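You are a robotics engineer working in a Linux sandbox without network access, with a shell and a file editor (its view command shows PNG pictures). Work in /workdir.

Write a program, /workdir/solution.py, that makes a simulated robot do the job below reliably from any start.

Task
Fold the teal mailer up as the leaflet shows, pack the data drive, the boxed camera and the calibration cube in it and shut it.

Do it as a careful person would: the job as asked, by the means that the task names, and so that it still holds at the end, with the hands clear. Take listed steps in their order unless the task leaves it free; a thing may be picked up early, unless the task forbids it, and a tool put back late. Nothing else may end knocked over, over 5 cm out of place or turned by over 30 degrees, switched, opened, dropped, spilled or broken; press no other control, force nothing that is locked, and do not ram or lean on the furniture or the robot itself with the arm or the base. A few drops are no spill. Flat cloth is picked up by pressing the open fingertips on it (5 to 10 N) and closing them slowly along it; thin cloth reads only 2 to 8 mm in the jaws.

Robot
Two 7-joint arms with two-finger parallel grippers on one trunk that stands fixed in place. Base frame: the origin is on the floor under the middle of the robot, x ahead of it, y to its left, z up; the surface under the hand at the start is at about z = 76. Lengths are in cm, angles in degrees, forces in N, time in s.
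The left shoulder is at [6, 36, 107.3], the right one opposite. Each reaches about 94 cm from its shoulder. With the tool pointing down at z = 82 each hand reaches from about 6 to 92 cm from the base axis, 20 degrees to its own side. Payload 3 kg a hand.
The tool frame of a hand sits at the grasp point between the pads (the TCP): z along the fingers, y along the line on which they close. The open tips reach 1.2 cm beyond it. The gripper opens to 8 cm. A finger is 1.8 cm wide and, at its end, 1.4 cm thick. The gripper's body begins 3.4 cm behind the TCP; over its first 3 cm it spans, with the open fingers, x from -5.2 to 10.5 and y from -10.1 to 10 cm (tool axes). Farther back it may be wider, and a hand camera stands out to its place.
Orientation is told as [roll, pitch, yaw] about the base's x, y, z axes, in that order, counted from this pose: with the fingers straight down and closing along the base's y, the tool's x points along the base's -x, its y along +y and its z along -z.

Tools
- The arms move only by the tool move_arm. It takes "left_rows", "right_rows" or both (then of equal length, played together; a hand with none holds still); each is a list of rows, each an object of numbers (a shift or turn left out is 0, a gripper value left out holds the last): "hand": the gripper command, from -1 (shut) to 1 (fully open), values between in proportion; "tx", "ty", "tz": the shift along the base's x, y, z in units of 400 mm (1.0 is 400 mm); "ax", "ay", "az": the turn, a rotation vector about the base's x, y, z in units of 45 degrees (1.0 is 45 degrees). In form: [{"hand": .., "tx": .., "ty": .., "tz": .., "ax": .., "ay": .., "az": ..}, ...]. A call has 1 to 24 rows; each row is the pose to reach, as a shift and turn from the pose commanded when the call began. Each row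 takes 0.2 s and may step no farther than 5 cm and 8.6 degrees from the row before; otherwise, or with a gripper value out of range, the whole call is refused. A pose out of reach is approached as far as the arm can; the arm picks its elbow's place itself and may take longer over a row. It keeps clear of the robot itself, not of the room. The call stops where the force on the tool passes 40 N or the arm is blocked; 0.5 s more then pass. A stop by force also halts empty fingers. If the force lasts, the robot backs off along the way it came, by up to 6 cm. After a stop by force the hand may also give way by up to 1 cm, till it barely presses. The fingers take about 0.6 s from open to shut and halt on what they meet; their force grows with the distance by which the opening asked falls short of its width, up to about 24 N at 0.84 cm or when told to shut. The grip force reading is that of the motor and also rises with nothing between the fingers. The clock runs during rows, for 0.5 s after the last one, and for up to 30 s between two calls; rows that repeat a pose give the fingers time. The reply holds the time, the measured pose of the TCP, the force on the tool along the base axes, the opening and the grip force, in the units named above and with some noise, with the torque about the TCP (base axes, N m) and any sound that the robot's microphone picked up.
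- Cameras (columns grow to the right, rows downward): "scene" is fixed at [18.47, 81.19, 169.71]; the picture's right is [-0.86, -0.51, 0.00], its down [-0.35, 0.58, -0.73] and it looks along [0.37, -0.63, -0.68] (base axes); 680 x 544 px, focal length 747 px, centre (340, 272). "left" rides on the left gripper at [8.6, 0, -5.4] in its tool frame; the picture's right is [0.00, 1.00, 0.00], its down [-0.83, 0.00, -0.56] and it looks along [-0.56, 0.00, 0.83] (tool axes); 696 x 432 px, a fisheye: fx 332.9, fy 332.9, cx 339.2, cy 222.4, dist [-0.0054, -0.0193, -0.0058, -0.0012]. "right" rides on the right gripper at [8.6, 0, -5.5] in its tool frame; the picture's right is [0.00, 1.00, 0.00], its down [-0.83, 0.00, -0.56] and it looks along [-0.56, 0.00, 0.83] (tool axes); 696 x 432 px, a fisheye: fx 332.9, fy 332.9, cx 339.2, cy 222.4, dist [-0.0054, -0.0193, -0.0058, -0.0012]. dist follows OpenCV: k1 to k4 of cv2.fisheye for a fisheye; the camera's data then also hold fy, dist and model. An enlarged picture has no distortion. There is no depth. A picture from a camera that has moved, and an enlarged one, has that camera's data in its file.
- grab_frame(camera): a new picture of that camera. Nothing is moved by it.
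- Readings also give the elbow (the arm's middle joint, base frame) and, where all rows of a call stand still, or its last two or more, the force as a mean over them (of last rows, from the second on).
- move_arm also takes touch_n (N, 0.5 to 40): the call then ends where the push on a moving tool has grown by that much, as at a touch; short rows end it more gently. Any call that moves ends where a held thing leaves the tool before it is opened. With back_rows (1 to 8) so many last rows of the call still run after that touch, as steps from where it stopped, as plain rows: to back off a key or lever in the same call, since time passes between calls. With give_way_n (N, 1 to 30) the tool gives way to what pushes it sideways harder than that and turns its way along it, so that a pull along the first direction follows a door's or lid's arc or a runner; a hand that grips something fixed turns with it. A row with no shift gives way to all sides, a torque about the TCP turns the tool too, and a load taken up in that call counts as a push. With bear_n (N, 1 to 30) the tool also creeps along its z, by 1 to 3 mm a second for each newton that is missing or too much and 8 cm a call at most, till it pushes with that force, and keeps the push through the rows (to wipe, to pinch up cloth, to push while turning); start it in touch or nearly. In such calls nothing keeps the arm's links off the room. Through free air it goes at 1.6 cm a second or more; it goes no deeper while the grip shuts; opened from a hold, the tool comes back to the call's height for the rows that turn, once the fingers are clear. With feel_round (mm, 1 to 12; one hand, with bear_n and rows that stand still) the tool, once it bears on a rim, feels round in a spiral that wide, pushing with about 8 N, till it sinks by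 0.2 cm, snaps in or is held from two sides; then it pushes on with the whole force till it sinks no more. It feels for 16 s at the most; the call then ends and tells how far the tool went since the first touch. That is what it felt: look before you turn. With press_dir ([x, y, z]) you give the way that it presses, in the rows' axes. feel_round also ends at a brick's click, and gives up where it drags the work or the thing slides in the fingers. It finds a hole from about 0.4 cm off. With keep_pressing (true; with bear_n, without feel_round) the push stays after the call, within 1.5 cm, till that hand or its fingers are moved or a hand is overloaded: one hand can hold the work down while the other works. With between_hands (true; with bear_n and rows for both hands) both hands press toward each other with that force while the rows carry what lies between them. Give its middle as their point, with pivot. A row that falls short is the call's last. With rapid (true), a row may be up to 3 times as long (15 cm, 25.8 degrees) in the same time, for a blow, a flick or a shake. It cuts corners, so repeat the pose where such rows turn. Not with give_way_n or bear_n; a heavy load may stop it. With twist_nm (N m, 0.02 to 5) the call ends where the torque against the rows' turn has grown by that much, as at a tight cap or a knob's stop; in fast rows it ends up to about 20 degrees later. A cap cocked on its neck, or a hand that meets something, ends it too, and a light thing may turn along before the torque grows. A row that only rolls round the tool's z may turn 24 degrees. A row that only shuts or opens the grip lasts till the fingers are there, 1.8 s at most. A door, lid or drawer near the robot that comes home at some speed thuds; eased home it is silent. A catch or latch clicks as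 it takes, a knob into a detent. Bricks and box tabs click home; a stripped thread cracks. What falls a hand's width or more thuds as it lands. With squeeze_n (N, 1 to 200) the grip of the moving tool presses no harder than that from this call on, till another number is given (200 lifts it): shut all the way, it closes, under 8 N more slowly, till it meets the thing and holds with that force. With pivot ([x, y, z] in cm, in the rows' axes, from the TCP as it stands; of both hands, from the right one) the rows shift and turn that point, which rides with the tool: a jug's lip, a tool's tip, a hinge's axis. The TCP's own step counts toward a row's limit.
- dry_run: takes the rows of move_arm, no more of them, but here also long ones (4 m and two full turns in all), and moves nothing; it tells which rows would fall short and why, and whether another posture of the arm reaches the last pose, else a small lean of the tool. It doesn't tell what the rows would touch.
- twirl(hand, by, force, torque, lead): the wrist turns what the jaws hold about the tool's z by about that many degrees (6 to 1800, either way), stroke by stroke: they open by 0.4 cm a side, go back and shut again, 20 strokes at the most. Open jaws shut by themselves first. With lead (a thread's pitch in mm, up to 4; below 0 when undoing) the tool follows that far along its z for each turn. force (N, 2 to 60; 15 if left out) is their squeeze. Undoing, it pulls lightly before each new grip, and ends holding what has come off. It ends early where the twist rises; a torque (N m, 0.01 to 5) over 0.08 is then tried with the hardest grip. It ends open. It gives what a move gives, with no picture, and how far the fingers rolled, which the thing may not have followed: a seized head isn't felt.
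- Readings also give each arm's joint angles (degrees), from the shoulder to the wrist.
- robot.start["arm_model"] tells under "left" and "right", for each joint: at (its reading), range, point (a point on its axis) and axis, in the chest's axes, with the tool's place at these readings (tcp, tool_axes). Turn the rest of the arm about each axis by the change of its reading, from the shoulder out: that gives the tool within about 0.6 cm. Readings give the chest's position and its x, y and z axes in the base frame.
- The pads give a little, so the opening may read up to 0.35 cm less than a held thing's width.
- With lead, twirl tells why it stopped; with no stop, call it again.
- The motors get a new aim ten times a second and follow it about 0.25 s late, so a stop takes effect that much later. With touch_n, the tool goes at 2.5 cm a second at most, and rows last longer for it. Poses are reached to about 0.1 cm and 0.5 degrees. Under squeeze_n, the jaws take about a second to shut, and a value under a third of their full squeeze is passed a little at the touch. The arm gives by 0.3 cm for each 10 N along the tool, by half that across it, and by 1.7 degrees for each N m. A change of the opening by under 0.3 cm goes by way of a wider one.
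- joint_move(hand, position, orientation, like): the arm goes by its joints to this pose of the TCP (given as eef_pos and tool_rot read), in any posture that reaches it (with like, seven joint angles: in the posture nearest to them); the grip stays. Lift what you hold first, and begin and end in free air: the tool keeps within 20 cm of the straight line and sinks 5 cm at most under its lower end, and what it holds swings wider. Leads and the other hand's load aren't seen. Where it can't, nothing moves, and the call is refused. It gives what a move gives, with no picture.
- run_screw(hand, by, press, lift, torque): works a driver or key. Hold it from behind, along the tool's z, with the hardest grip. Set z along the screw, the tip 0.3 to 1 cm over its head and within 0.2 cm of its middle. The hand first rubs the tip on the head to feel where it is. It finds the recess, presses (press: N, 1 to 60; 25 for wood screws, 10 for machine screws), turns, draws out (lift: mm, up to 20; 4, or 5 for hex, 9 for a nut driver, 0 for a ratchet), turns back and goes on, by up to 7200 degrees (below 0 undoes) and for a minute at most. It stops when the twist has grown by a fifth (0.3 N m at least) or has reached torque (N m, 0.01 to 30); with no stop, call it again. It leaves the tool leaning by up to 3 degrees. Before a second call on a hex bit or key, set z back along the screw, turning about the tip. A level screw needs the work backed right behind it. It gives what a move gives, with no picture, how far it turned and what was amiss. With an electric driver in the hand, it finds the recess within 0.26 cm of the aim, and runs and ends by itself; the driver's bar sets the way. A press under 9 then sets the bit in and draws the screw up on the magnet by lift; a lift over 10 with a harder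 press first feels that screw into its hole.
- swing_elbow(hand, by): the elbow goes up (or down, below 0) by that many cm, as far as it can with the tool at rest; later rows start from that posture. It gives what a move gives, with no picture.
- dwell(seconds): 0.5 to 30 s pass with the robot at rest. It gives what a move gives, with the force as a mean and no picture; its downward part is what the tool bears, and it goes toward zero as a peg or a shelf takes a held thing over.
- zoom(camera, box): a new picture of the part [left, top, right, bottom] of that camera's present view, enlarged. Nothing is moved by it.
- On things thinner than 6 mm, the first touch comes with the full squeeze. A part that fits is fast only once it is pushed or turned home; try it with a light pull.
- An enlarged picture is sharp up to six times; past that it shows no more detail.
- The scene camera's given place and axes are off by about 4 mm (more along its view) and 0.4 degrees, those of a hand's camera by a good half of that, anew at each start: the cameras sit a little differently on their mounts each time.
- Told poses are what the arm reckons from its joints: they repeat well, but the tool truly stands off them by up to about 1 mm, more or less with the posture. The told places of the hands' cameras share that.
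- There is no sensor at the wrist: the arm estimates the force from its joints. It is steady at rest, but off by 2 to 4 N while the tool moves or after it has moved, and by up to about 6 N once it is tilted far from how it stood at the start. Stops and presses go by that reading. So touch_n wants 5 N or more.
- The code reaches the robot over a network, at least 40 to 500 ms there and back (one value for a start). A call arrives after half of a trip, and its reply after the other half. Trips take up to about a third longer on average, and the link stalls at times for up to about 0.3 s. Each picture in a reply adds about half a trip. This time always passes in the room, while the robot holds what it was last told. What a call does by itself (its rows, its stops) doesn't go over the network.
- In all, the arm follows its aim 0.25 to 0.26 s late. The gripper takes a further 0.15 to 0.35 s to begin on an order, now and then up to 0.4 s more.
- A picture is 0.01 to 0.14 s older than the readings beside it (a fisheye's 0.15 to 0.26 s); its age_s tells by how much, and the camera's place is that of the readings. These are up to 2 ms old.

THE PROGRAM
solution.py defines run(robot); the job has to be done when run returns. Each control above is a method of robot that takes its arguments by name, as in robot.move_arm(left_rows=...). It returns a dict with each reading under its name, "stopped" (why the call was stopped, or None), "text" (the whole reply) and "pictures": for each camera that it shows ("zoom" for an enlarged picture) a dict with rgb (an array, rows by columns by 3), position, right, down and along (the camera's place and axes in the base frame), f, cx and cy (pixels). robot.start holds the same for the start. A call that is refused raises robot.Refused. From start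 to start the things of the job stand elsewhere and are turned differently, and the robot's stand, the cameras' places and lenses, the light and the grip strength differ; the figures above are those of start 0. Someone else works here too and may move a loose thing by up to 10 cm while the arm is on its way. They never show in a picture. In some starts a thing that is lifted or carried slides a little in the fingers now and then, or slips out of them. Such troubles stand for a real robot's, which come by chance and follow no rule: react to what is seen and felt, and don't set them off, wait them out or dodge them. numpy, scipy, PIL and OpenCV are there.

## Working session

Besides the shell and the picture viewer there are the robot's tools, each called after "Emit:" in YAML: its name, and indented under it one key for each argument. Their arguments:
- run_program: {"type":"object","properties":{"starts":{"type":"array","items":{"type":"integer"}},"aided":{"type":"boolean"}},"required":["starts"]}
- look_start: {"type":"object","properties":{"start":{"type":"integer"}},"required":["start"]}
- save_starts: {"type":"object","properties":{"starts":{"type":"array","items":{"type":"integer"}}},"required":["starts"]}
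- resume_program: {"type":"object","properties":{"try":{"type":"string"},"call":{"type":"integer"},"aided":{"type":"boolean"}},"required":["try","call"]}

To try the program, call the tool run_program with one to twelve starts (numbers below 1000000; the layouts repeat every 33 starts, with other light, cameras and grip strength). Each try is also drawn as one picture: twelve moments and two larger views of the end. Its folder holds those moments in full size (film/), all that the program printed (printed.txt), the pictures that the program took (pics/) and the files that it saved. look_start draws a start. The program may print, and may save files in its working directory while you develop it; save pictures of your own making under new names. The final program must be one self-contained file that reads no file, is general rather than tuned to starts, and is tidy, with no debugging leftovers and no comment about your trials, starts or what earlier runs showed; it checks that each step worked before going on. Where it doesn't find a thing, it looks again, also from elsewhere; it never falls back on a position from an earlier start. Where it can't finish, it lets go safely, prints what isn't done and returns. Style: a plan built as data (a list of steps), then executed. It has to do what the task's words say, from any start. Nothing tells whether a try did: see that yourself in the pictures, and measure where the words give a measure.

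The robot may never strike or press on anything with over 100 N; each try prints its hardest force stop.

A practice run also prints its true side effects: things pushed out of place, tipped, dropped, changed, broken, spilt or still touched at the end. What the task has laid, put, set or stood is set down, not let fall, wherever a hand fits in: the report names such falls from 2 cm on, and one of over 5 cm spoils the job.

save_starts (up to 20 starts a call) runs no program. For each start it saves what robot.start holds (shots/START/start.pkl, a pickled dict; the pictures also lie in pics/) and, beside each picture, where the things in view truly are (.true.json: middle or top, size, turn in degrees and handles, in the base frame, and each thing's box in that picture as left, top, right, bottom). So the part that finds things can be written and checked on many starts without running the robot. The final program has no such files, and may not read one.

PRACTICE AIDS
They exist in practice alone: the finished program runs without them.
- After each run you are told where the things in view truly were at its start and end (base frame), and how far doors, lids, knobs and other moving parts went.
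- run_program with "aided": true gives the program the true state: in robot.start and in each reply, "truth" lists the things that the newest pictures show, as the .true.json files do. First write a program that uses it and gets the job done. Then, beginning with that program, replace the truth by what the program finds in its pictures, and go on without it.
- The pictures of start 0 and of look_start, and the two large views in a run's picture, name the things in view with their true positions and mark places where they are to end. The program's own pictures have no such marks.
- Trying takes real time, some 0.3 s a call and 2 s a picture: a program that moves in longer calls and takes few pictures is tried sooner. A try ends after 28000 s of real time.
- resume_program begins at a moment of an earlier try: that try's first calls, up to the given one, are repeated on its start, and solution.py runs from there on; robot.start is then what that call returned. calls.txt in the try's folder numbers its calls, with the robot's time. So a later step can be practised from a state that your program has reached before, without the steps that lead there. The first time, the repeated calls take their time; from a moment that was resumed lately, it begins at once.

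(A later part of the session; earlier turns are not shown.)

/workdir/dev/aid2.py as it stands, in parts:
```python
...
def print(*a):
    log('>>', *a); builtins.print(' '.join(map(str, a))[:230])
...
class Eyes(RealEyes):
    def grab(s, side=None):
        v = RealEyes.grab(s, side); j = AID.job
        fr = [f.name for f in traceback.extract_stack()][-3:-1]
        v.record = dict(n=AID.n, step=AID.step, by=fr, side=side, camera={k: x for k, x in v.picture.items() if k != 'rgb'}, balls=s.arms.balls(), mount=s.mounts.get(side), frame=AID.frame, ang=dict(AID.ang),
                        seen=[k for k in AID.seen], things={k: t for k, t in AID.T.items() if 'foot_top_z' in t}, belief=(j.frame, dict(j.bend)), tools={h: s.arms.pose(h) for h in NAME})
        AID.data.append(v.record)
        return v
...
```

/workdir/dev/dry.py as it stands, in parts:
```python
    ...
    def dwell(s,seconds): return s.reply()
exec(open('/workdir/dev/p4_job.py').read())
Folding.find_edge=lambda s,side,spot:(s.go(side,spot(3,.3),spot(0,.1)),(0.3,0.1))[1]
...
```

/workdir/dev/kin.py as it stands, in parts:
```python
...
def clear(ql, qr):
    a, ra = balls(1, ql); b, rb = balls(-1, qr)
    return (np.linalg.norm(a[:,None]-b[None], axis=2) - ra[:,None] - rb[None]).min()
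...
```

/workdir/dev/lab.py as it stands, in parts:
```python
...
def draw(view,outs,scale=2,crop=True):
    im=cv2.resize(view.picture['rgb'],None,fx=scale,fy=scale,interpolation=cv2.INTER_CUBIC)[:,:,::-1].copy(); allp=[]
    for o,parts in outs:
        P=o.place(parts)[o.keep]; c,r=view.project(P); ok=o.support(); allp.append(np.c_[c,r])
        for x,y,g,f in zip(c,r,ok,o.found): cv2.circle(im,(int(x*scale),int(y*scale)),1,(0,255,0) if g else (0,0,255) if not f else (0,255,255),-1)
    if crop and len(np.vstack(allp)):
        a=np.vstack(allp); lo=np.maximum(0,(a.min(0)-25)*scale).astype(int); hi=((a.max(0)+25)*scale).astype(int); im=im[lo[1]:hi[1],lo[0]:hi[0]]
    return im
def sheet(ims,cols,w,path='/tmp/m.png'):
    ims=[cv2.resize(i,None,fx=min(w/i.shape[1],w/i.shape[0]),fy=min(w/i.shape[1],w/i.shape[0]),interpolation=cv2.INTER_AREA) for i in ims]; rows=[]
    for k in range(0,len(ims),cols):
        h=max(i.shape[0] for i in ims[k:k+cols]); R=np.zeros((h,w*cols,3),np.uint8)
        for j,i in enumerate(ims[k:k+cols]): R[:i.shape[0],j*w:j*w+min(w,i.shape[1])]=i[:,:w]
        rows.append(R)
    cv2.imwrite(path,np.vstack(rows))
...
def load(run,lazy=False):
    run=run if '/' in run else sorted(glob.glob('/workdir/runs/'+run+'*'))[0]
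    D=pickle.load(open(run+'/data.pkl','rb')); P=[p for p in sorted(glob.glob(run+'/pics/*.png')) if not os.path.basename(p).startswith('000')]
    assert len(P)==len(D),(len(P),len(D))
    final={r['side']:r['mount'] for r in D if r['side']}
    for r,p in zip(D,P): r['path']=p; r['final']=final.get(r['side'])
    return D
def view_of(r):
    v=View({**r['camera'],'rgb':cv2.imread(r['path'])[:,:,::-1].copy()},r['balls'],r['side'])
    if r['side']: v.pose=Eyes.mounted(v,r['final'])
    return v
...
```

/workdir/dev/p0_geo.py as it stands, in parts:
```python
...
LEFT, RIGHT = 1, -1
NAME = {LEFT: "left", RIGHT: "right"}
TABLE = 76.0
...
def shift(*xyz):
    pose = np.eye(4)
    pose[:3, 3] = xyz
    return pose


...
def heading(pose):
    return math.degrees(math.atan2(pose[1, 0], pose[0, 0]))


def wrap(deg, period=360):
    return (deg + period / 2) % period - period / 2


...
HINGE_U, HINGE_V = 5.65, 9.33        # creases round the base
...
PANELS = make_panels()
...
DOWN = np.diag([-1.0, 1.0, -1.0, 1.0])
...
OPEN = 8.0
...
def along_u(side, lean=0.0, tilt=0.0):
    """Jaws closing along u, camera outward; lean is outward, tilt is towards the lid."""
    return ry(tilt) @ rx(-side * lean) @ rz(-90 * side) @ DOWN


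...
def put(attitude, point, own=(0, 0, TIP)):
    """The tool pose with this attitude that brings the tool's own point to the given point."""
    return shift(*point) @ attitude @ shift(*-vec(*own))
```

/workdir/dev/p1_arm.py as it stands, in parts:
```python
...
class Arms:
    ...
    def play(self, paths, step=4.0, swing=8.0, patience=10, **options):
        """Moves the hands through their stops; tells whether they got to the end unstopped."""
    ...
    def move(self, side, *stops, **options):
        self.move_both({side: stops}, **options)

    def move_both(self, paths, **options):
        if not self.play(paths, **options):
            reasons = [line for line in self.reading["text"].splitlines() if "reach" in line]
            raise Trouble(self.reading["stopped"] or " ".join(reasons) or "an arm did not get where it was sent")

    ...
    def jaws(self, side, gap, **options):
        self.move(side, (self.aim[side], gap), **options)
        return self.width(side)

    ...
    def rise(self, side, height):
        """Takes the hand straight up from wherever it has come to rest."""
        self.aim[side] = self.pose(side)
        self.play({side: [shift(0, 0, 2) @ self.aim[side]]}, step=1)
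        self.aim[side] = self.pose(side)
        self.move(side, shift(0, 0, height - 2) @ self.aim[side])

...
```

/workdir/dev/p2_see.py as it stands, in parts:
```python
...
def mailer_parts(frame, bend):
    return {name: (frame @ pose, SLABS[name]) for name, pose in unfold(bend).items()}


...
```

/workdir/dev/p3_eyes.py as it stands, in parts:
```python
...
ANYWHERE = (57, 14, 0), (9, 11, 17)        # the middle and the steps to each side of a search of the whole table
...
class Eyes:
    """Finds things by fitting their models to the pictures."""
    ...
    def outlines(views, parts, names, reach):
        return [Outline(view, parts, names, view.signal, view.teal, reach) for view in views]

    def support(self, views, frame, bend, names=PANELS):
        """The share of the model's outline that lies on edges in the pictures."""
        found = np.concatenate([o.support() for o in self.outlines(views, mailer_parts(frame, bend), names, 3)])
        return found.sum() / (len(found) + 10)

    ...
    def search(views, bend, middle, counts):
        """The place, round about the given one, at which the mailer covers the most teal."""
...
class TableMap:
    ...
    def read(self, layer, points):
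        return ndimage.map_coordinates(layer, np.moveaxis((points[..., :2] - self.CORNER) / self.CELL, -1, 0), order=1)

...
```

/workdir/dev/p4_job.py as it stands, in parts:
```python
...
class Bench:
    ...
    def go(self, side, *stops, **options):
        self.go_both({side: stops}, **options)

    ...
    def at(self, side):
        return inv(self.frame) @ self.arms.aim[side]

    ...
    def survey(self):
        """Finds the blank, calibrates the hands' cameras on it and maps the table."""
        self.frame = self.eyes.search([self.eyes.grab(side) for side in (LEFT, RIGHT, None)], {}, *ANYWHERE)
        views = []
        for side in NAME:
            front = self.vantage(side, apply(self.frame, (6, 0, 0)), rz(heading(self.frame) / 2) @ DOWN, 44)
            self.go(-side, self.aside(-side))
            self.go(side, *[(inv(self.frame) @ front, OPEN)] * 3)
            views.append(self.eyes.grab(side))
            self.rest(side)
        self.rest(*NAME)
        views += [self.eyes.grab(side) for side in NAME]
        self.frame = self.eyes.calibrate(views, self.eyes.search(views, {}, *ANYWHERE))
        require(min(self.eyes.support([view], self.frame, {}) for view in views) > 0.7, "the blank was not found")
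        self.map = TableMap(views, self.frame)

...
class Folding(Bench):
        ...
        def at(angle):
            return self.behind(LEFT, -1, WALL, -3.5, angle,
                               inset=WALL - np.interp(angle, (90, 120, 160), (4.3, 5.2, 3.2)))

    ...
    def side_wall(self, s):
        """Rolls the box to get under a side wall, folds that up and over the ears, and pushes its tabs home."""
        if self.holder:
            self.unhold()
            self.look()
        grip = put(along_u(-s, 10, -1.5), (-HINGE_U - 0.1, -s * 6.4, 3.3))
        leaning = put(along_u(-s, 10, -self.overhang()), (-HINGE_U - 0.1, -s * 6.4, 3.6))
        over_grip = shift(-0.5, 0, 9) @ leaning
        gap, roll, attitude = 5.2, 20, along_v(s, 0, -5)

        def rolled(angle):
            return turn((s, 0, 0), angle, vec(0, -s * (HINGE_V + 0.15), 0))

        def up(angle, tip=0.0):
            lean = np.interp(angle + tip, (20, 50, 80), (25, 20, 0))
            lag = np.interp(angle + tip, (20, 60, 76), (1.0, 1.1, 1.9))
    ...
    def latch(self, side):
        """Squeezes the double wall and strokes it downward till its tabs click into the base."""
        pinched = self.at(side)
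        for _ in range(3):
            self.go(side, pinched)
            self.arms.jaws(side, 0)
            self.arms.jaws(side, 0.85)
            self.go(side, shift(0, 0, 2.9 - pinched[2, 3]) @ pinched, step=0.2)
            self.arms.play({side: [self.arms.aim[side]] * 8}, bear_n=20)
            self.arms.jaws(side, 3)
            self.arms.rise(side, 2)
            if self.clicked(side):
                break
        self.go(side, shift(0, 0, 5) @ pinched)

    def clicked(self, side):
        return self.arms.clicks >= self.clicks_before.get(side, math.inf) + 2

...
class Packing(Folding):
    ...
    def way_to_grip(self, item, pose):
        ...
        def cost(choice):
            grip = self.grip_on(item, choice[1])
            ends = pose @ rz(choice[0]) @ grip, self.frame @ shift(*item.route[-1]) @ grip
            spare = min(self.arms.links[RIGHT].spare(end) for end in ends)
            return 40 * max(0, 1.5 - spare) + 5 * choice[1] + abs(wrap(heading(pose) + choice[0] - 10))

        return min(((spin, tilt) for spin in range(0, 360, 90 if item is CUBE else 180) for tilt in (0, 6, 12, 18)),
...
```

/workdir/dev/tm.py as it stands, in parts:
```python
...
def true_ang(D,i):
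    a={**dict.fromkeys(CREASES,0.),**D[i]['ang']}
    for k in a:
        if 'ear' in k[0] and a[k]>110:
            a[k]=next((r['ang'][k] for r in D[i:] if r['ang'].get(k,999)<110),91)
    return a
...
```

```bash
cd /workdir/dev; python - <<'E'
s=open('p4_job.py').read()
def rep(a,b,n=1):
    global s
    assert s.count(a)==n,(a,s.count(a))
    s=s.replace(a,b)
rep('''        leaning = put(along_u(-s, 10, -self.overhang()), (-HINGE_U - 0.1, -s * 6.4, 3.6))
''','''        leaning = put(along_u(-s, 10, -18), (-HINGE_U - 0.1, -s * 6.4, 3.6))        # clear of the upright lid
''')
rep('''            return 40 * max(0, 1.5 - spare) + 5 * choice[1] + abs(wrap(heading(pose) + choice[0] - 10))
''','''            overhang = max(0, self.bend["back"] + self.bend["lid"] - 92 - choice[1])
            return 40 * max(0, 1.5 - spare) + 10 * overhang + 5 * choice[1] + abs(wrap(heading(pose) + choice[0] - 10))
''')
# 4
rep('''        pinched = self.at(side)
        for _ in range(3):
            self.go(side, pinched)
            self.arms.jaws(side, 0)
            self.arms.jaws(side, 0.85)
            self.go(side, shift(0, 0, 2.9 - pinched[2, 3]) @ pinched, step=0.2)
            self.arms.play({side: [self.arms.aim[side]] * 8}, bear_n=20)
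            self.arms.jaws(side, 3)
            self.arms.rise(side, 2)
            if self.clicked(side):
                break
        self.go(side, shift(0, 0, 5) @ pinched)
''','''        arms, pinched = self.arms, self.arms.aim[side]
        for _ in range(3):
            for stop in (pinched, (pinched, 0.0), (pinched, 0.85)):
                arms.play({side: [stop]})
            arms.play({side: [shift(0, 0, TABLE + 2.9 - pinched[2, 3]) @ pinched]}, step=0.2)
            arms.play({side: [arms.aim[side]] * 8}, bear_n=20)
            arms.play({side: [(arms.aim[side], 3.0)]})
            arms.rise(side, 2)
            if self.clicked(side):
                break
        arms.move(side, shift(0, 0, 5) @ pinched)
''')
# 5
rep('''        self.frame = self.eyes.search([self.eyes.grab(side) for side in (LEFT, RIGHT, None)], {}, *ANYWHERE)
        views = []
''','''        self.arms.move_both({side: [(put(DOWN, (44, 14 + side * 19, 108), (0, 0, 0)), OPEN)] * 3 for side in NAME})
        self.resting.clear()
        self.frame = self.eyes.search([self.eyes.grab(side) for side in (LEFT, RIGHT, None)], {}, *ANYWHERE)
        views = []
''')
open('p4_job.py','w').write(s)
E
cat aid2.py | head -150; ls ../runs | tail -20
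```

```text
# DEV SHIM
import pickle, builtins, traceback
np.set_printoptions(precision=2, suppress=True, linewidth=190)
LOG = open('log.txt', 'w')
def log(*a): builtins.print(*a, file=LOG, flush=True)
def print(*a):
    log('>>', *a); builtins.print(' '.join(map(str, a))[:230])
TN = {'front': 'front wall', 'back': 'back wall', 'lid': 'lid', 'tuck': 'tuck'}
for _s in (1, -1):
    for _k, _n in (('front ear', 'front ear'), ('back ear', 'back ear'), ('wing', 'lid wing'), ('outer', 'outer wall'), ('top', 'wall top'), ('inner', 'inner wall')):
        TN[_k, _s] = NAME[_s] + ' ' + _n
SHORT = {k: (k[0].upper() if isinstance(k, str) else 'LR'[k[1] < 0] + ''.join(w[0] for w in k[0].split())) for k in TN}
SHORT['lid'] = 'Lid'
PIV = {'front ear': -8.62, 'back ear': 8.62, 'wing': 16.78}
class Aid:
    def __init__(s): s.T = {}; s.ang = {}; s.seen = {}; s.frame = np.eye(4); s.n = 0; s.data = []; s.snaps = []; s.qs = []; s.job = None; s.step = ''
    def take(s, r):
        if 'truth' not in r: return
        s.seen = {t['name']: t for t in r['truth']}; s.T.update(s.seen)
        for k, n in TN.items():
            for t in r['truth']:
                if t['name'] == 'teal mailer ' + n or (k == 'tuck' and 'tuck' in t['name']): s.ang[k] = t.get('now', 0); s.seen[k] = t
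        s.fit()
    def fit(s):
        if 'teal mailer' not in s.seen: return s.frame
        m = s.T['teal mailer']; P = unfold(s.ang); a = []; b = []
        for k, (par, pt, ax, _) in PANELS.items():
            if k in s.seen and (par == 'base' or par in s.seen and abs(s.ang.get(par, 0)) < 0.3 and abs(P[par][2, 2] - 1) < 1e-4 and s.seen[k]['pivot'][2] < 76.5):
                a.append((PIV.get(k[0], pt[0]), pt[1])); b.append(s.seen[k]['pivot'][:2])
        yaw = m['yaw'] + 90; c = vec(*m['centre'][:2])
        if len(a) >= 2 and not m.get('tilt'):
            a = np.array(a); b = np.array(b); da = a - a.mean(0); db = b - b.mean(0)
            yaw = math.degrees(math.atan2((da[:, 0] * db[:, 1] - da[:, 1] * db[:, 0]).sum(), (da * db).sum()))
            c = np.mean(b, 0) - rz(yaw)[:2, :2] @ np.mean(a, 0)
        s.frame = shift(*c, 76.0) @ rz(yaw)
        return s.frame
    def angles(s, ang=None):
        ang = s.ang if ang is None else ang
        return ' '.join(f"{SHORT[k]}{'=' if k in s.seen or ang is not s.ang else '?'}{ang[k]:.0f}" for k in TN if abs(ang.get(k, 0)) > 2.4)
    def item(s, item):
        t = s.T.get(item.name)
        return None if t is None else shift(*t['centre'][:2], t['centre'][2] - item.size[2] / 2) @ rz(t['yaw'])
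    def call(s, name, kw, r):
        s.n += 1; s.take(r); j = s.job
        if 'left_eef_pos' not in r or j is None or j.frame is None: return
        j.arms.reading = r; G = j.frame
        fr = [f.name for f in traceback.extract_stack() if f.name in vars(Folding) or f.name in vars(Packing) or f.name in vars(Job) or f.name in ('press', 'look', 'unhold', 'let_go', 'survey')]
        out = f"#{s.n} {r['time']:.0f}s {fr[-1] if fr else ''} {name[:5] if name != 'move_arm' else ''}"
        for h in NAME:
            if NAME[h] + '_rows' in kw or kw.get('hand') == NAME[h] or j.holder == h:
                out += f" {'LR'[h<0]}{apply(inv(G), j.arms.pose(h)[:3,3]).round(1)} F{(G[:3,:3].T@j.arms.force(h)).round(0)} g{j.arms.width(h):.2f} q6:{j.arms.joints(h)[5]:.0f}"
        (ca, ra), (cb, rb) = (j.arms.links[h].balls(j.arms.joints(h)) for h in NAME); cl = (np.linalg.norm(ca[:, None] - cb, axis=2) - ra[:, None] - rb).min()
        if cl < 9: out += f" cl{cl:.1f}"
        if 'reach' in r['text']: out += f" q{j.arms.joints(1).round()}{j.arms.joints(-1).round()}"
        d = inv(G) @ s.frame; out += f" | {s.angles()} | d{d[0,3]:.2f},{d[1,3]:.2f},{heading(d):.1f}"
        if s.T.get('teal mailer', {}).get('tilt'): out += f" tilt{s.T['teal mailer']['tilt']}"
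        if fr and fr[-1] in ('pack', 'pick', 'seat', 'put_back', 'lower'):
            for it in (DRIVE, CAMERA, CUBE):
                if it.name in s.seen and np.linalg.norm((s.item(it) - j.arms.pose(RIGHT))[:3, 3]) < 4.5:
                    out += f" inhand{apply(inv(j.arms.pose(RIGHT)), s.T[it.name]['centre'])} t{s.T[it.name].get('tilt')}"
        if r.get('stopped'): out += ' STOP ' + r['stopped'][:110]
        for l in r['text'].split('\n'):
            if l.startswith('heard') or 'reach' in l: out += ' ' + l[:200]
        log(out.replace('. ', ' ').replace('.]', ']').replace('[ ', '[').replace('  ', ' '))
        s.qs.append((s.n, j.arms.joints(1), j.arms.joints(-1), 'other arm' in r['text']))
        s.snaps.append((str(s.n), s.frame, dict(s.ang), {h: (j.arms.pose(h), j.arms.width(h)) for h in NAME}, {k: v for k, v in s.T.items() if 'foot_top_z' in v}))
    def save(s):
        pickle.dump(s.qs, open('qs.pkl', 'wb')); pickle.dump(s.snaps, open('snaps.pkl', 'wb')); pickle.dump(s.data, open('data.pkl', 'wb'))
AID = Aid()
class Spy:
    def __init__(s, robot): s.r = robot; s.start = robot.start; s.Refused = robot.Refused; AID.take(robot.start)
    def __getattr__(s, name):
        def f(**kw):
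            r = getattr(s.r, name)(**kw); AID.call(name, kw, r); return r
        return f
RealEyes = Eyes
class Eyes(RealEyes):
    def grab(s, side=None):
        v = RealEyes.grab(s, side); j = AID.job
        fr = [f.name for f in traceback.extract_stack()][-3:-1]
        v.record = dict(n=AID.n, step=AID.step, by=fr, side=side, camera={k: x for k, x in v.picture.items() if k != 'rgb'}, balls=s.arms.balls(), mount=s.mounts.get(side), frame=AID.frame, ang=dict(AID.ang),
                        seen=[k for k in AID.seen], things={k: t for k, t in AID.T.items() if 'foot_top_z' in t}, belief=(j.frame, dict(j.bend)), tools={h: s.arms.pose(h) for h in NAME})
        AID.data.append(v.record)
        return v
    def measure(s, views, frame, bend, creases):
        for v in views: v.record.update(frame=AID.frame, ang=dict(AID.ang), creases=creases)
        if TRUTH: return AID.frame, {**bend, **AID.ang}
        st = RealEyes.measure(s, views, frame, bend, creases)
        if st is None: log('>> MEASURE FAILED')
        return st
    def confirms(s, view, frame, bend):
        ok = RealEyes.confirms(view, frame, bend); d = np.linalg.norm((AID.frame - frame)[:2, 3])
        if ok != (d < 1): log('>> CONFIRMS', ok, 'at', d)
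        return d < 1 if TRUTH else ok
    def find(s, view, item, near, reach):
        p = RealEyes.find(s, view, item, near, reach); T = AID.item(item)
        if p is not None and T is not None:
            d = inv(T) @ p; log('   find', item.name, reach, round(s.score, 2), d[:3, 3], round(wrap(heading(d), 180), 1))
            if np.linalg.norm(d[:2, 3]) > 0.6: log('>> FOUND OFF', item.name, reach, s.score, d[:3, 3])
        else: log('   find', item.name, reach, round(s.score, 2), p is not None)
        return p
    def gripped(s, view, item, pose):
        ok = RealEyes.gripped(s, view, item, pose); log('   gripped', ok, round(s.score, 2), s.off); return ok
    def held(s, view, face, pose):
        p = RealEyes.held(s, view, face, pose)
        if p is not None:
            d = inv(pose) @ p; log('>> slid' if np.linalg.norm(d[:3, 3]) > .4 else '   held', round(s.score, 2), d[:3, 3], rotvec(np.eye(4), d))
        else: log('>> HELD LOST', s.score)
        return p
real_run, real_carry, real_init = run, carry_out, Bench.__init__
def init(s, robot): real_init(s, robot); AID.job = s
Bench.__init__ = init
RESUME = None
STATES = {}
def plain(k): return k.name if isinstance(k, Item) else k
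def carry_out(job, step, refused):
    global RESUME
    if RESUME:
        if step.text != RESUME['step']: return True
        R, RESUME = RESUME, None
        job.frame, job.bend, job.place, job.holder, job.resting, job.clicks_before = R['job']
        job.things = {it: R['things'][it.name] for it in (DRIVE, CAMERA, CUBE) if it.name in R['things']}
        job.map = TableMap.__new__(TableMap); job.map.__dict__.update(R['map'])
        job.eyes.__dict__.update(R['eyes']); job.arms.aim, job.arms.gap, job.arms.clicks = R['arms']
        AID.T, AID.ang, AID.frame, AID.n = R['aid']; job.arms.reading = {**R['reading'], **job.arms.reading}
    if job.map is not None:
        import copy
        STATES[step.text] = copy.deepcopy(dict(step=step.text, job=(job.frame, job.bend, job.place, job.holder, job.resting, job.clicks_before), things={k.name: v for k, v in job.things.items()},
            map={k: v.astype(np.float16).astype(np.float32) for k, v in vars(job.map).items()}, eyes={k: v for k, v in vars(job.eyes).items() if k not in ('robot', 'arms')}, arms=(job.arms.aim, job.arms.gap, job.arms.clicks), aid=(AID.T, AID.ang, AID.frame, AID.n),
            reading={k: v for k, v in job.arms.reading.items() if k not in ('pictures', 'truth')}))
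        pickle.dump(STATES, open('states.pkl', 'wb'))
    AID.step = step.text; log('=====', step.text); ok = real_carry(job, step, refused); AID.save()
    if job.frame is not None:
        d = inv(AID.frame) @ job.frame
        log('----', ok, 'at', AID.frame[:2, 3], round(heading(AID.frame), 1), f'err {d[0,3]:.2f},{d[1,3]:.2f},{heading(d):.1f}', 'true', AID.angles(), '|| est', AID.angles(job.bend), [(it.name[-4:], apply(inv(AID.frame), AID.item(it)[:3, 3]).round(1).tolist(), round(heading(inv(AID.frame) @ AID.item(it)))) for it in (DRIVE, CAMERA, CUBE) if it in job.things and AID.item(it) is not None])
    return ok
def run(robot):
    try: real_run(Spy(robot))
    finally: AID.save()
064_start7
064_start8
064_start9
065_start0
065_start11
065_start13
065_start14
065_start16
065_start17
065_start18
065_start19
065_start3
066_start34
066_start36
066_start39
066_start42
066_start45
066_start48
066_start49
066_start52
```

```bash
cd /workdir/dev; cat tm.py; cat lab.py; cat res.py
```

```text
exec(open('/workdir/dev/lab.py').read())
from multiprocessing import Pool
SH={k:(k[0].upper() if isinstance(k,str) else 'LR'[k[1]<0]+''.join(w[0] for w in k[0].split())) for k in CREASES}; SH['lid']='Lid'
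def groups(D):
    G=[]
    for i,r in enumerate(D):
        if r['by'][1]!='look': continue
        if G and G[-1][-1]==i-1 and D[i-1]['n']==r['n']-1: G[-1].append(i)
        else: G.append([i])
    return G
def true_ang(D,i):
    a={**dict.fromkeys(CREASES,0.),**D[i]['ang']}
    for k in a:
        if 'ear' in k[0] and a[k]>110:
            a[k]=next((r['ang'][k] for r in D[i:] if r['ang'].get(k,999)<110),91)
    return a
def one(job):
    run,g,mode=job; D=load(run); r=D[g[-1]]; V=[view_of(D[i]) for i in g]; E=Eyes(None,None); F,B=r['belief']; T=true_ang(D,g[-1]); cre=r.get('creases',())
    prev=[x for x in groups(D) if x[-1]<g[0]]; P=true_ang(D,prev[-1][-1]) if prev else dict.fromkeys(CREASES,0.)
    B={k:(P[k] if B[k]>110 else B[k]) for k in B}
    if r['by'][0]=='carry_out' and 'break the' in r['step'] and run[:3]=='061' and run[-1]!='1': return False,'rocked'
    rng=np.random.default_rng(g[0])
    if 'side wall' in r['step'] and r['by'][0]=='carry_out': s=1 if 'left' in r['step'] else -1; cre=[('outer',s)]
    if mode=='stale':
        for k in cre: B=bent_to(B,k,P[k])
    if mode=='moved': F=shift(*rng.uniform(-7,7,2),0)@F@rz(rng.uniform(-20,20))
    t=time.time(); F2,B2=E.measure(V,F,B,cre) or (F@shift(99,0,0),B); d=inv(r['frame'])@F2
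    e=' '.join(f"{SH[k]}{T[k]:.0f}{B2[k]-T[k]:+.1f}" for k in CREASES if k in cre or k in('front','back','lid') or abs(B2[k]-T[k])>8)
    bad=max(abs(d[0,3]),abs(d[1,3]))>.33 or abs(heading(d))>.9 or any(abs(B2[k]-T[k])>(5 if k not in('back','lid') else 2.2) for k in set(cre)|{'front','back','lid'})
    return bad,f"{run[-7:]} {g} {r['step'][:22]:22} d{d[0,3]:.2f},{d[1,3]:.2f},{heading(d):.1f} {e} sup{E.support(V,F2,B2):.2f} {time.time()-t:.1f}s"+(' <<<' if bad else '')
if __name__=='__main__':
    mode,show=sys.argv[1:3]; J=[(run,g,mode) for run in sys.argv[3:] for g in groups(load(run))]
    with Pool(2) as p: R=p.map(one,J,1)
    for bad,s in R:
        if bad or show=='all': print(s)
    print(sum(b for b,_ in R),'of',len(R))
import pickle, json, time, sys
for f in ('p0_geo.py','p1_arm.py','p2_see.py','p3_eyes.py'): exec(open('/workdir/dev/'+f).read())
np.set_printoptions(precision=2,suppress=True,linewidth=170)
NOBALLS=(np.array([[0,0,900.]]),np.array([1.]))
def draw(view,outs,scale=2,crop=True):
    im=cv2.resize(view.picture['rgb'],None,fx=scale,fy=scale,interpolation=cv2.INTER_CUBIC)[:,:,::-1].copy(); allp=[]
    for o,parts in outs:
        P=o.place(parts)[o.keep]; c,r=view.project(P); ok=o.support(); allp.append(np.c_[c,r])
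        for x,y,g,f in zip(c,r,ok,o.found): cv2.circle(im,(int(x*scale),int(y*scale)),1,(0,255,0) if g else (0,0,255) if not f else (0,255,255),-1)
    if crop and len(np.vstack(allp)):
        a=np.vstack(allp); lo=np.maximum(0,(a.min(0)-25)*scale).astype(int); hi=((a.max(0)+25)*scale).astype(int); im=im[lo[1]:hi[1],lo[0]:hi[0]]
    return im
def sheet(ims,cols,w,path='/tmp/m.png'):
    ims=[cv2.resize(i,None,fx=min(w/i.shape[1],w/i.shape[0]),fy=min(w/i.shape[1],w/i.shape[0]),interpolation=cv2.INTER_AREA) for i in ims]; rows=[]
    for k in range(0,len(ims),cols):
        h=max(i.shape[0] for i in ims[k:k+cols]); R=np.zeros((h,w*cols,3),np.uint8)
        for j,i in enumerate(ims[k:k+cols]): R[:i.shape[0],j*w:j*w+min(w,i.shape[1])]=i[:,:w]
        rows.append(R)
    cv2.imwrite(path,np.vstack(rows))
import glob,os
def load(run,lazy=False):
    run=run if '/' in run else sorted(glob.glob('/workdir/runs/'+run+'*'))[0]
    D=pickle.load(open(run+'/data.pkl','rb')); P=[p for p in sorted(glob.glob(run+'/pics/*.png')) if not os.path.basename(p).startswith('000')]
    assert len(P)==len(D),(len(P),len(D))
    final={r['side']:r['mount'] for r in D if r['side']}
    for r,p in zip(D,P): r['path']=p; r['final']=final.get(r['side'])
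    return D
def view_of(r):
    v=View({**r['camera'],'rgb':cv2.imread(r['path'])[:,:,::-1].copy()},r['balls'],r['side'])
    if r['side']: v.pose=Eyes.mounted(v,r['final'])
    return v
def mapim(M,frames=(),pts=None):
    im=np.dstack([np.clip(M.room*25,0,255),np.clip(M.inward*60,0,120),(M.room==0)*200]).astype(np.uint8); im=cv2.resize(im,None,fx=2,fy=2)
    for F,col in frames:
        for _,_,_,o in PANELS.values():
            c=(apply(F,[(*p,0) for p in o])[:,:2]-M.CORNER)/M.CELL*2; cv2.polylines(im,[c[:,::-1].astype(np.int32)],True,col,1)
    return im[::-1,::-1].copy()
import sys,glob,re
# compact summary of runs
for run in sorted(sum([glob.glob('/workdir/runs/'+a+'*') for a in sys.argv[1:]],[])):
    L=open(run+'/log.txt').read().split('\n'); out=[]; step=''
    for l in L:
        if l.startswith('====='): step=l[6:]
        if l.startswith('>>'): out.append('   '+l[:210])
        if l.startswith('----') and 'est' in l:
            e=[float(x) for x in re.search(r'err (\S+)',l)[1].split(',')]
            T=dict((k,int(v)) for k,v in re.findall(r'(\w+)=(-?\d+)',l.split('||')[0])); E=dict((k,int(v)) for k,v in re.findall(r'(\w+)=(-?\d+)',l.split('||')[1]))
            bad=[f'{k}{T[k]}/{E.get(k,0)}' for k in T if abs(T[k]-E.get(k,0))>(2 if k=='B' else 12 if k[1:] in('o','t','i','fe') else 5)]
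            if max(map(abs,e[:2]))>.28 or abs(e[2])>1 or bad: out.append(f'   ? {step[:26]} {e} {bad}')
            last=l
    print(run.split('/')[-1],re.search(r'at \[.*?\] \S+',last)[0],last[last.find('[('):].replace(' ','') if '[(' in last else ''); print('\n'.join(out))
```

```bash
cd /workdir/dev; export OMP_NUM_THREADS=1; time python tm.py plain bad 066_start49 066_start45; cat p2_see.py | sed -n 1,176p
```

```text
start49 [9] break the creases of t d0.43,0.10,0.2 F52-5.2 B29+3.2 Lid-0-2.8 Lo0+8.2 sup0.80 1.0s <<<
start49 [10] stand the front wall u d0.46,0.17,-0.1 F87-3.1 B28+4.4 Lid-0-4.2 Lfe-10+10.5 Lo0+9.9 Rfe-10+10.5 sup0.74 0.9s <<<
start49 [11] stand the back wall up d0.12,0.10,-0.1 F86-0.5 B87+10.9 Lid8-17.5 Lfe-10+10.5 Lbe0-14.1 Rfe-10+10.5 sup0.58 4.2s <<<
start49 [12, 13, 14] fold the right back ea d99.13,-0.25,-0.2 F86-0.5 B87+10.9 Lid8-17.5 Lfe-10+10.5 Rfe-10+10.5 sup0.00 10.8s <<<
start49 [15, 16, 17] fold the right back ea d0.10,-0.01,-0.4 F86-0.5 B87+16.6 Lid8-22.5 Lfe-10+10.5 Rfe-10+10.5 sup0.50 10.6s <<<
start49 [18, 19] fold the right back ea d0.13,-0.04,-0.4 F86-0.8 B87+16.9 Lid8-19.4 Lfe-10+10.5 Rfe-10+10.5 sup0.52 7.7s <<<
start49 [28] bring the back wall up d0.13,0.08,0.0 F83-0.1 B87+2.5 Lid8-4.4 sup0.69 4.2s <<<
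start49 [29, 30] fold the left side wal d0.10,0.01,-0.2 F83-0.0 B87+5.3 Lid8-8.2 sup0.77 4.7s <<<
start49 [51, 52] pack the boxed camera  d0.17,-0.02,-0.6 F88-0.4 B86-1.8 Lid7+2.8 sup0.67 8.5s <<<
start49 [59, 60] pack the calibration c d0.14,-0.00,-0.5 F88-0.3 B86-1.8 Lid7+2.7 sup0.71 1.5s <<<
start45 [35, 36, 37] fold the left side wal d-0.02,0.00,-0.1 F85+0.9 B81+2.1 Lid14-3.0 Lo0+0.9 sup0.77 2.9s <<<
start45 [38, 39] fold the left side wal d-0.03,0.03,-0.0 F85+0.9 B81+6.7 Lid14+2.8 Lo0+0.2 sup0.54 10.0s <<<
12 of 43


# ---------------------------------------------------------------- pictures

class Solid:
    """A prism with points along its edges; its sides show bare card except at the given creases."""

    def __init__(self, outline, low, high, creases=None):
        corners = np.array(outline, float)
        hull = cv2.convexHull(corners.astype(np.float32))[:, 0].astype(float)
        planes, bare = [(0, 0, 1, high), (0, 0, -1, -low)], [False, False]
        for a, b in zip(hull, np.roll(hull, -1, 0)):
            normal = vec(b[1] - a[1], a[0] - b[0]) / np.linalg.norm(b - a)
            planes.append((*normal, 0, normal @ a))
            bare.append(creases is not None and all(abs(normal @ (a - point)) > 0.01 for point in creases))
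        self.planes = np.array(planes + planes[:1] * (12 - len(planes)), float)
        self.bare = np.array(bare + [False] * (12 - len(bare)))
        points, ways = [], []
        for a, b in zip(corners, np.roll(corners, -1, 0)):
            count = round(np.linalg.norm(b - a) / 0.6)
            for k in (np.arange(count) + 0.5) / max(count, 1):
                points += [(*(a + k * (b - a)), z) for z in (low, high)]
                ways += [(*(b - a), 0)] * 2
        self.points, self.ways = np.array(points), np.array(ways)
        self.corners = np.array([(*corner, z) for corner in corners for z in (low, high)])
        middle = hull.mean(0)
        self.inside = np.array([(*(middle + 0.8 * (point[:2] - middle)), high) for point in points[::8]])


def creases_of(name):
    return [vec(*point) for child, (parent, point, _, _) in PANELS.items() if parent and name in (child, parent)]


SLABS = {name: Solid(panel[3], 0, CARD, creases_of(name)) for name, panel in PANELS.items()}


def mailer_parts(frame, bend):
    return {name: (frame @ pose, SLABS[name]) for name, pose in unfold(bend).items()}


def cast(parts, eye, rays):
    """For each ray: how far it runs, the part that it hits (-1 for none) and whether it hits bare card."""
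    planes = np.array([solid.planes for _, solid in parts])
    poses = np.array([pose for pose, _ in parts])
    normals = planes[..., :3] @ poses[:, :3, :3].transpose(0, 2, 1)
    room = planes[..., 3] + (normals * (poses[:, None, :3, 3] - eye)).sum(-1)
    rate = (rays @ normals.reshape(-1, 3).T).reshape(len(rays), *room.shape) + 1e-12
    run = room / rate
    entries = np.where(rate < 0, run, -np.inf)
    entry = entries.max(-1)
    entry[(entry > np.where(rate > 0, run, np.inf).min(-1)) | (entry < 0)] = np.inf
    index, part = np.arange(len(rays)), entry.argmin(1)
    depth = entry[index, part]
    bare = np.array([solid.bare for _, solid in parts])[part, entries[index, part].argmax(-1)]
    return depth, np.where(np.isfinite(depth), part, -1), bare


def unit(vectors):
    return vectors / (np.linalg.norm(vectors, axis=-1, keepdims=True) + 1e-12)


def ramp(x, low, high):
    return np.clip((x - low) / (high - low), 0, 1)


class View:
    """One picture, its camera, and the parts of the robot that may be in it."""

    def __init__(self, picture, balls, side=None):
        self.side, self.picture = side, picture
        self.told = shift(*picture["position"])
        self.told[:3, :3] = Rotation.from_matrix(
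            np.transpose([picture[axis] for axis in ("right", "down", "along")])).as_matrix()
        self.pose = self.told
        outside = np.linalg.norm(balls[0] - self.told[:3, 3], axis=1) > balls[1] + 1
        self.balls = balls[0][outside], balls[1][outside]
        self.rgb = cv2.GaussianBlur(picture["rgb"].astype(np.float32), (0, 0), 0.7)
        red, green, blue = np.log(self.rgb + 4).transpose(2, 0, 1)
        self.cool, self.blue = green - red, blue - green
        self.teal = ramp(self.cool, 0.2, 0.4) * ramp(-self.blue, -0.28, -0.16)
        self.wood = ramp(-self.cool, 0.1, 0.2) * ramp(self.cool, -0.58, -0.5) * ramp(-self.blue, 0.3, 0.45)
        self.mailer = self.teal - self.wood
        self.signal = self.rgb[..., 1] - self.rgb[..., 0]

    def project(self, points):
        x, y, z = np.moveaxis((points - self.pose[:3, 3]) @ self.pose[:3, :3], -1, 0)
        radius, camera = np.hypot(x, y) + 1e-9, self.picture
        angle = np.arctan2(radius, z)
        if camera.get("model") == "fisheye":
            out = angle * np.polyval([*camera["dist"][::-1], 1], angle ** 2)
        else:
            out = np.tan(angle)
        out = np.where(angle < 1.02, out, 99) / radius
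        return camera["cx"] + camera["f"] * out * x, camera["cy"] + camera.get("fy", camera["f"]) * out * y

    def read(self, layer, points, beyond=0.0):
        """The values of a layer of the picture where these points appear."""
        column, row = self.project(points)
        return ndimage.map_coordinates(layer, [row - HALF_PIXEL, column - HALF_PIXEL], order=1, cval=beyond)

    def patch(self, layer, points):
        """The same for a grid of points."""
        column, row = np.float32(self.project(points)) - HALF_PIXEL
        return cv2.remap(layer, column, row, cv2.INTER_LINEAR, borderMode=cv2.BORDER_REPLICATE)

    def whiteness(self, point, cell):
        """A layer that shows print, about as coarse at this point as cells of this size are."""
        grain = 0.4 * cell * self.picture["f"] / np.linalg.norm(point - self.pose[:3, 3])
        return cv2.GaussianBlur(np.log(self.rgb.min(2) + 20), (0, 0), grain)

    def silhouette(self, parts):
        """The pixels that these parts cover."""
        mask = np.zeros(self.cool.shape, np.uint8)
        for pose, solid in parts.values():
            column, row = self.project(apply(pose, solid.points))
            for face in np.stack([column - HALF_PIXEL, row - HALF_PIXEL], -1).reshape(-1, 2, 2).transpose(1, 0, 2):
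                cv2.fillPoly(mask, [(face * 8).astype(np.int32)], 1, shift=3)
        return mask

    def shows(self, points):
        """Which points are in the picture and not behind the robot."""
        column, row = self.project(points)
        rays, to_balls = points - self.pose[:3, 3], self.balls[0] - self.pose[:3, 3]
        along = unit(rays) @ to_balls.T
        behind = (along > 0) & (along < np.linalg.norm(rays, axis=-1)[..., None]) \
            & ((to_balls ** 2).sum(1) - along ** 2 < self.balls[1] ** 2)
        rows, columns = self.cool.shape
        return ~behind.any(-1) & (abs(column - columns / 2) < columns / 2 - 4) & (abs(row - rows / 2) < rows / 2 - 4)


HALF_PIXEL = 0.5


class Outline:
    """The points at which a model's coloured faces should end in a view, and where they are seen to end."""

    def __init__(self, view, parts, names, signal, colour, reach):
        self.view, eye, listed = view, view.pose[:3, 3], list(parts.values())
        self.names = list(names)
        owner = np.concatenate([[list(parts).index(name)] * len(parts[name][1].points) for name in names])
        points = self.place(parts)
        ways = np.vstack([parts[name][1].ways @ parts[name][0][:3, :3].T for name in names])
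        rays, far = unit(points - eye), np.linalg.norm(points - eye, axis=1)
        across = unit(np.cross(rays, ways))
        pixel = 1 / view.picture["f"]
        depth, part, bare = (x.reshape(2, -1) for x in cast(
            listed, eye, np.vstack([rays + across * k * pixel for k in (-0.5, 0.5)])))
        own, void = (part == owner) & ~bare, (part < 0) | bare
        keep = (own & void[::-1]).any(0) & (depth > far - 1).all(0) & view.shows(points)
        self.keep, self.owner = keep, owner[keep]
        self.across = (across * np.where(own[0], 1, -1)[:, None])[keep]
        steps = np.arange(-reach - 2, reach + 2.1, 0.5)
        lines = points[keep, None] + (self.across * far[keep, None] * pixel)[:, None] * steps[:, None]
        values, tint, hue = view.read(signal, lines, np.nan), view.read(colour, lines), view.read(view.cool, lines)
        fall = np.nan_to_num(values[:, :-2] - values[:, 2:])
        worth = np.minimum(fall[:, 3:-3], 25) + 0.05 * fall[:, 3:-3]
        worth *= (fall[:, 3:-3] >= np.maximum(fall[:, 2:-4], fall[:, 4:-2])) * ramp(tint[:, :-8], 0.2, 0.7)
        worth *= ramp(hue[:, :-8] - np.minimum(hue[:, 6:-2], hue[:, 8:]), 0.05, 0.2)
        index = np.arange(len(worth))
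        best = (worth * np.exp(-(steps[4:-4] / reach) ** 2)).argmax(1)
        before, peak, after = (fall[index, best + k] for k in (2, 3, 4))
        self.offset = steps[4 + best] + 0.25 * (after - before) / np.maximum(2 * peak - before - after, 1e-3)
        self.found = worth[index, best] > 3.5
        self.pixel = pixel
        self.inner = self.across @ view.pose[:3, :3]

    def place(self, parts):
        return np.vstack([apply(parts[name][0], parts[name][1].points) for name in self.names])

    def misses(self, parts, pose):
        """How far, in pixels, each point of the model in this state is off the edge that was found for it."""
        rays = unit((self.place(parts)[self.keep] - pose[:3, 3]) @ pose[:3, :3])
        return ((rays * self.inner).sum(1) / self.pixel - self.offset)[self.found]

    def support(self, within=1.5):
        return self.found & (abs(self.offset) < within)
real	1m6.122s
user	2m4.687s
sys	0m4.099s
```

```bash
cd /workdir/dev; cat > /tmp/v49.py <<'E'
exec(open('/workdir/dev/tm.py').read().split("if __name__")[0])
D=load(sys.argv[1]); ims=[]
for i in map(int,sys.argv[2:]):
    r=D[i]; v=view_of(r); T=true_ang(D,i); parts=mailer_parts(r['frame'],T); o=Eyes.outlines([v],parts,PANELS,3)[0]
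    print(i,r['side'],r['mount'],o.support().mean()); ims.append(draw(v,[(o,parts)],3))
sheet(ims,2,760)
E
python /tmp/v49.py 066_start49 9 11 18 19
```

```text
9 1 [ 0.24  0.32  0.08 -0.08 -0.    0.13] 0.5809018567639257
11 1 [ 0.24  0.32  0.08 -0.08 -0.    0.13] 0.6030150753768844
18 1 [ 0.24  0.32  0.08 -0.08 -0.    0.13] 0.49356223175965663
19 -1 [-0.03 -0.12  0.42  0.06  0.06 -0.11] 0.8979591836734694
```

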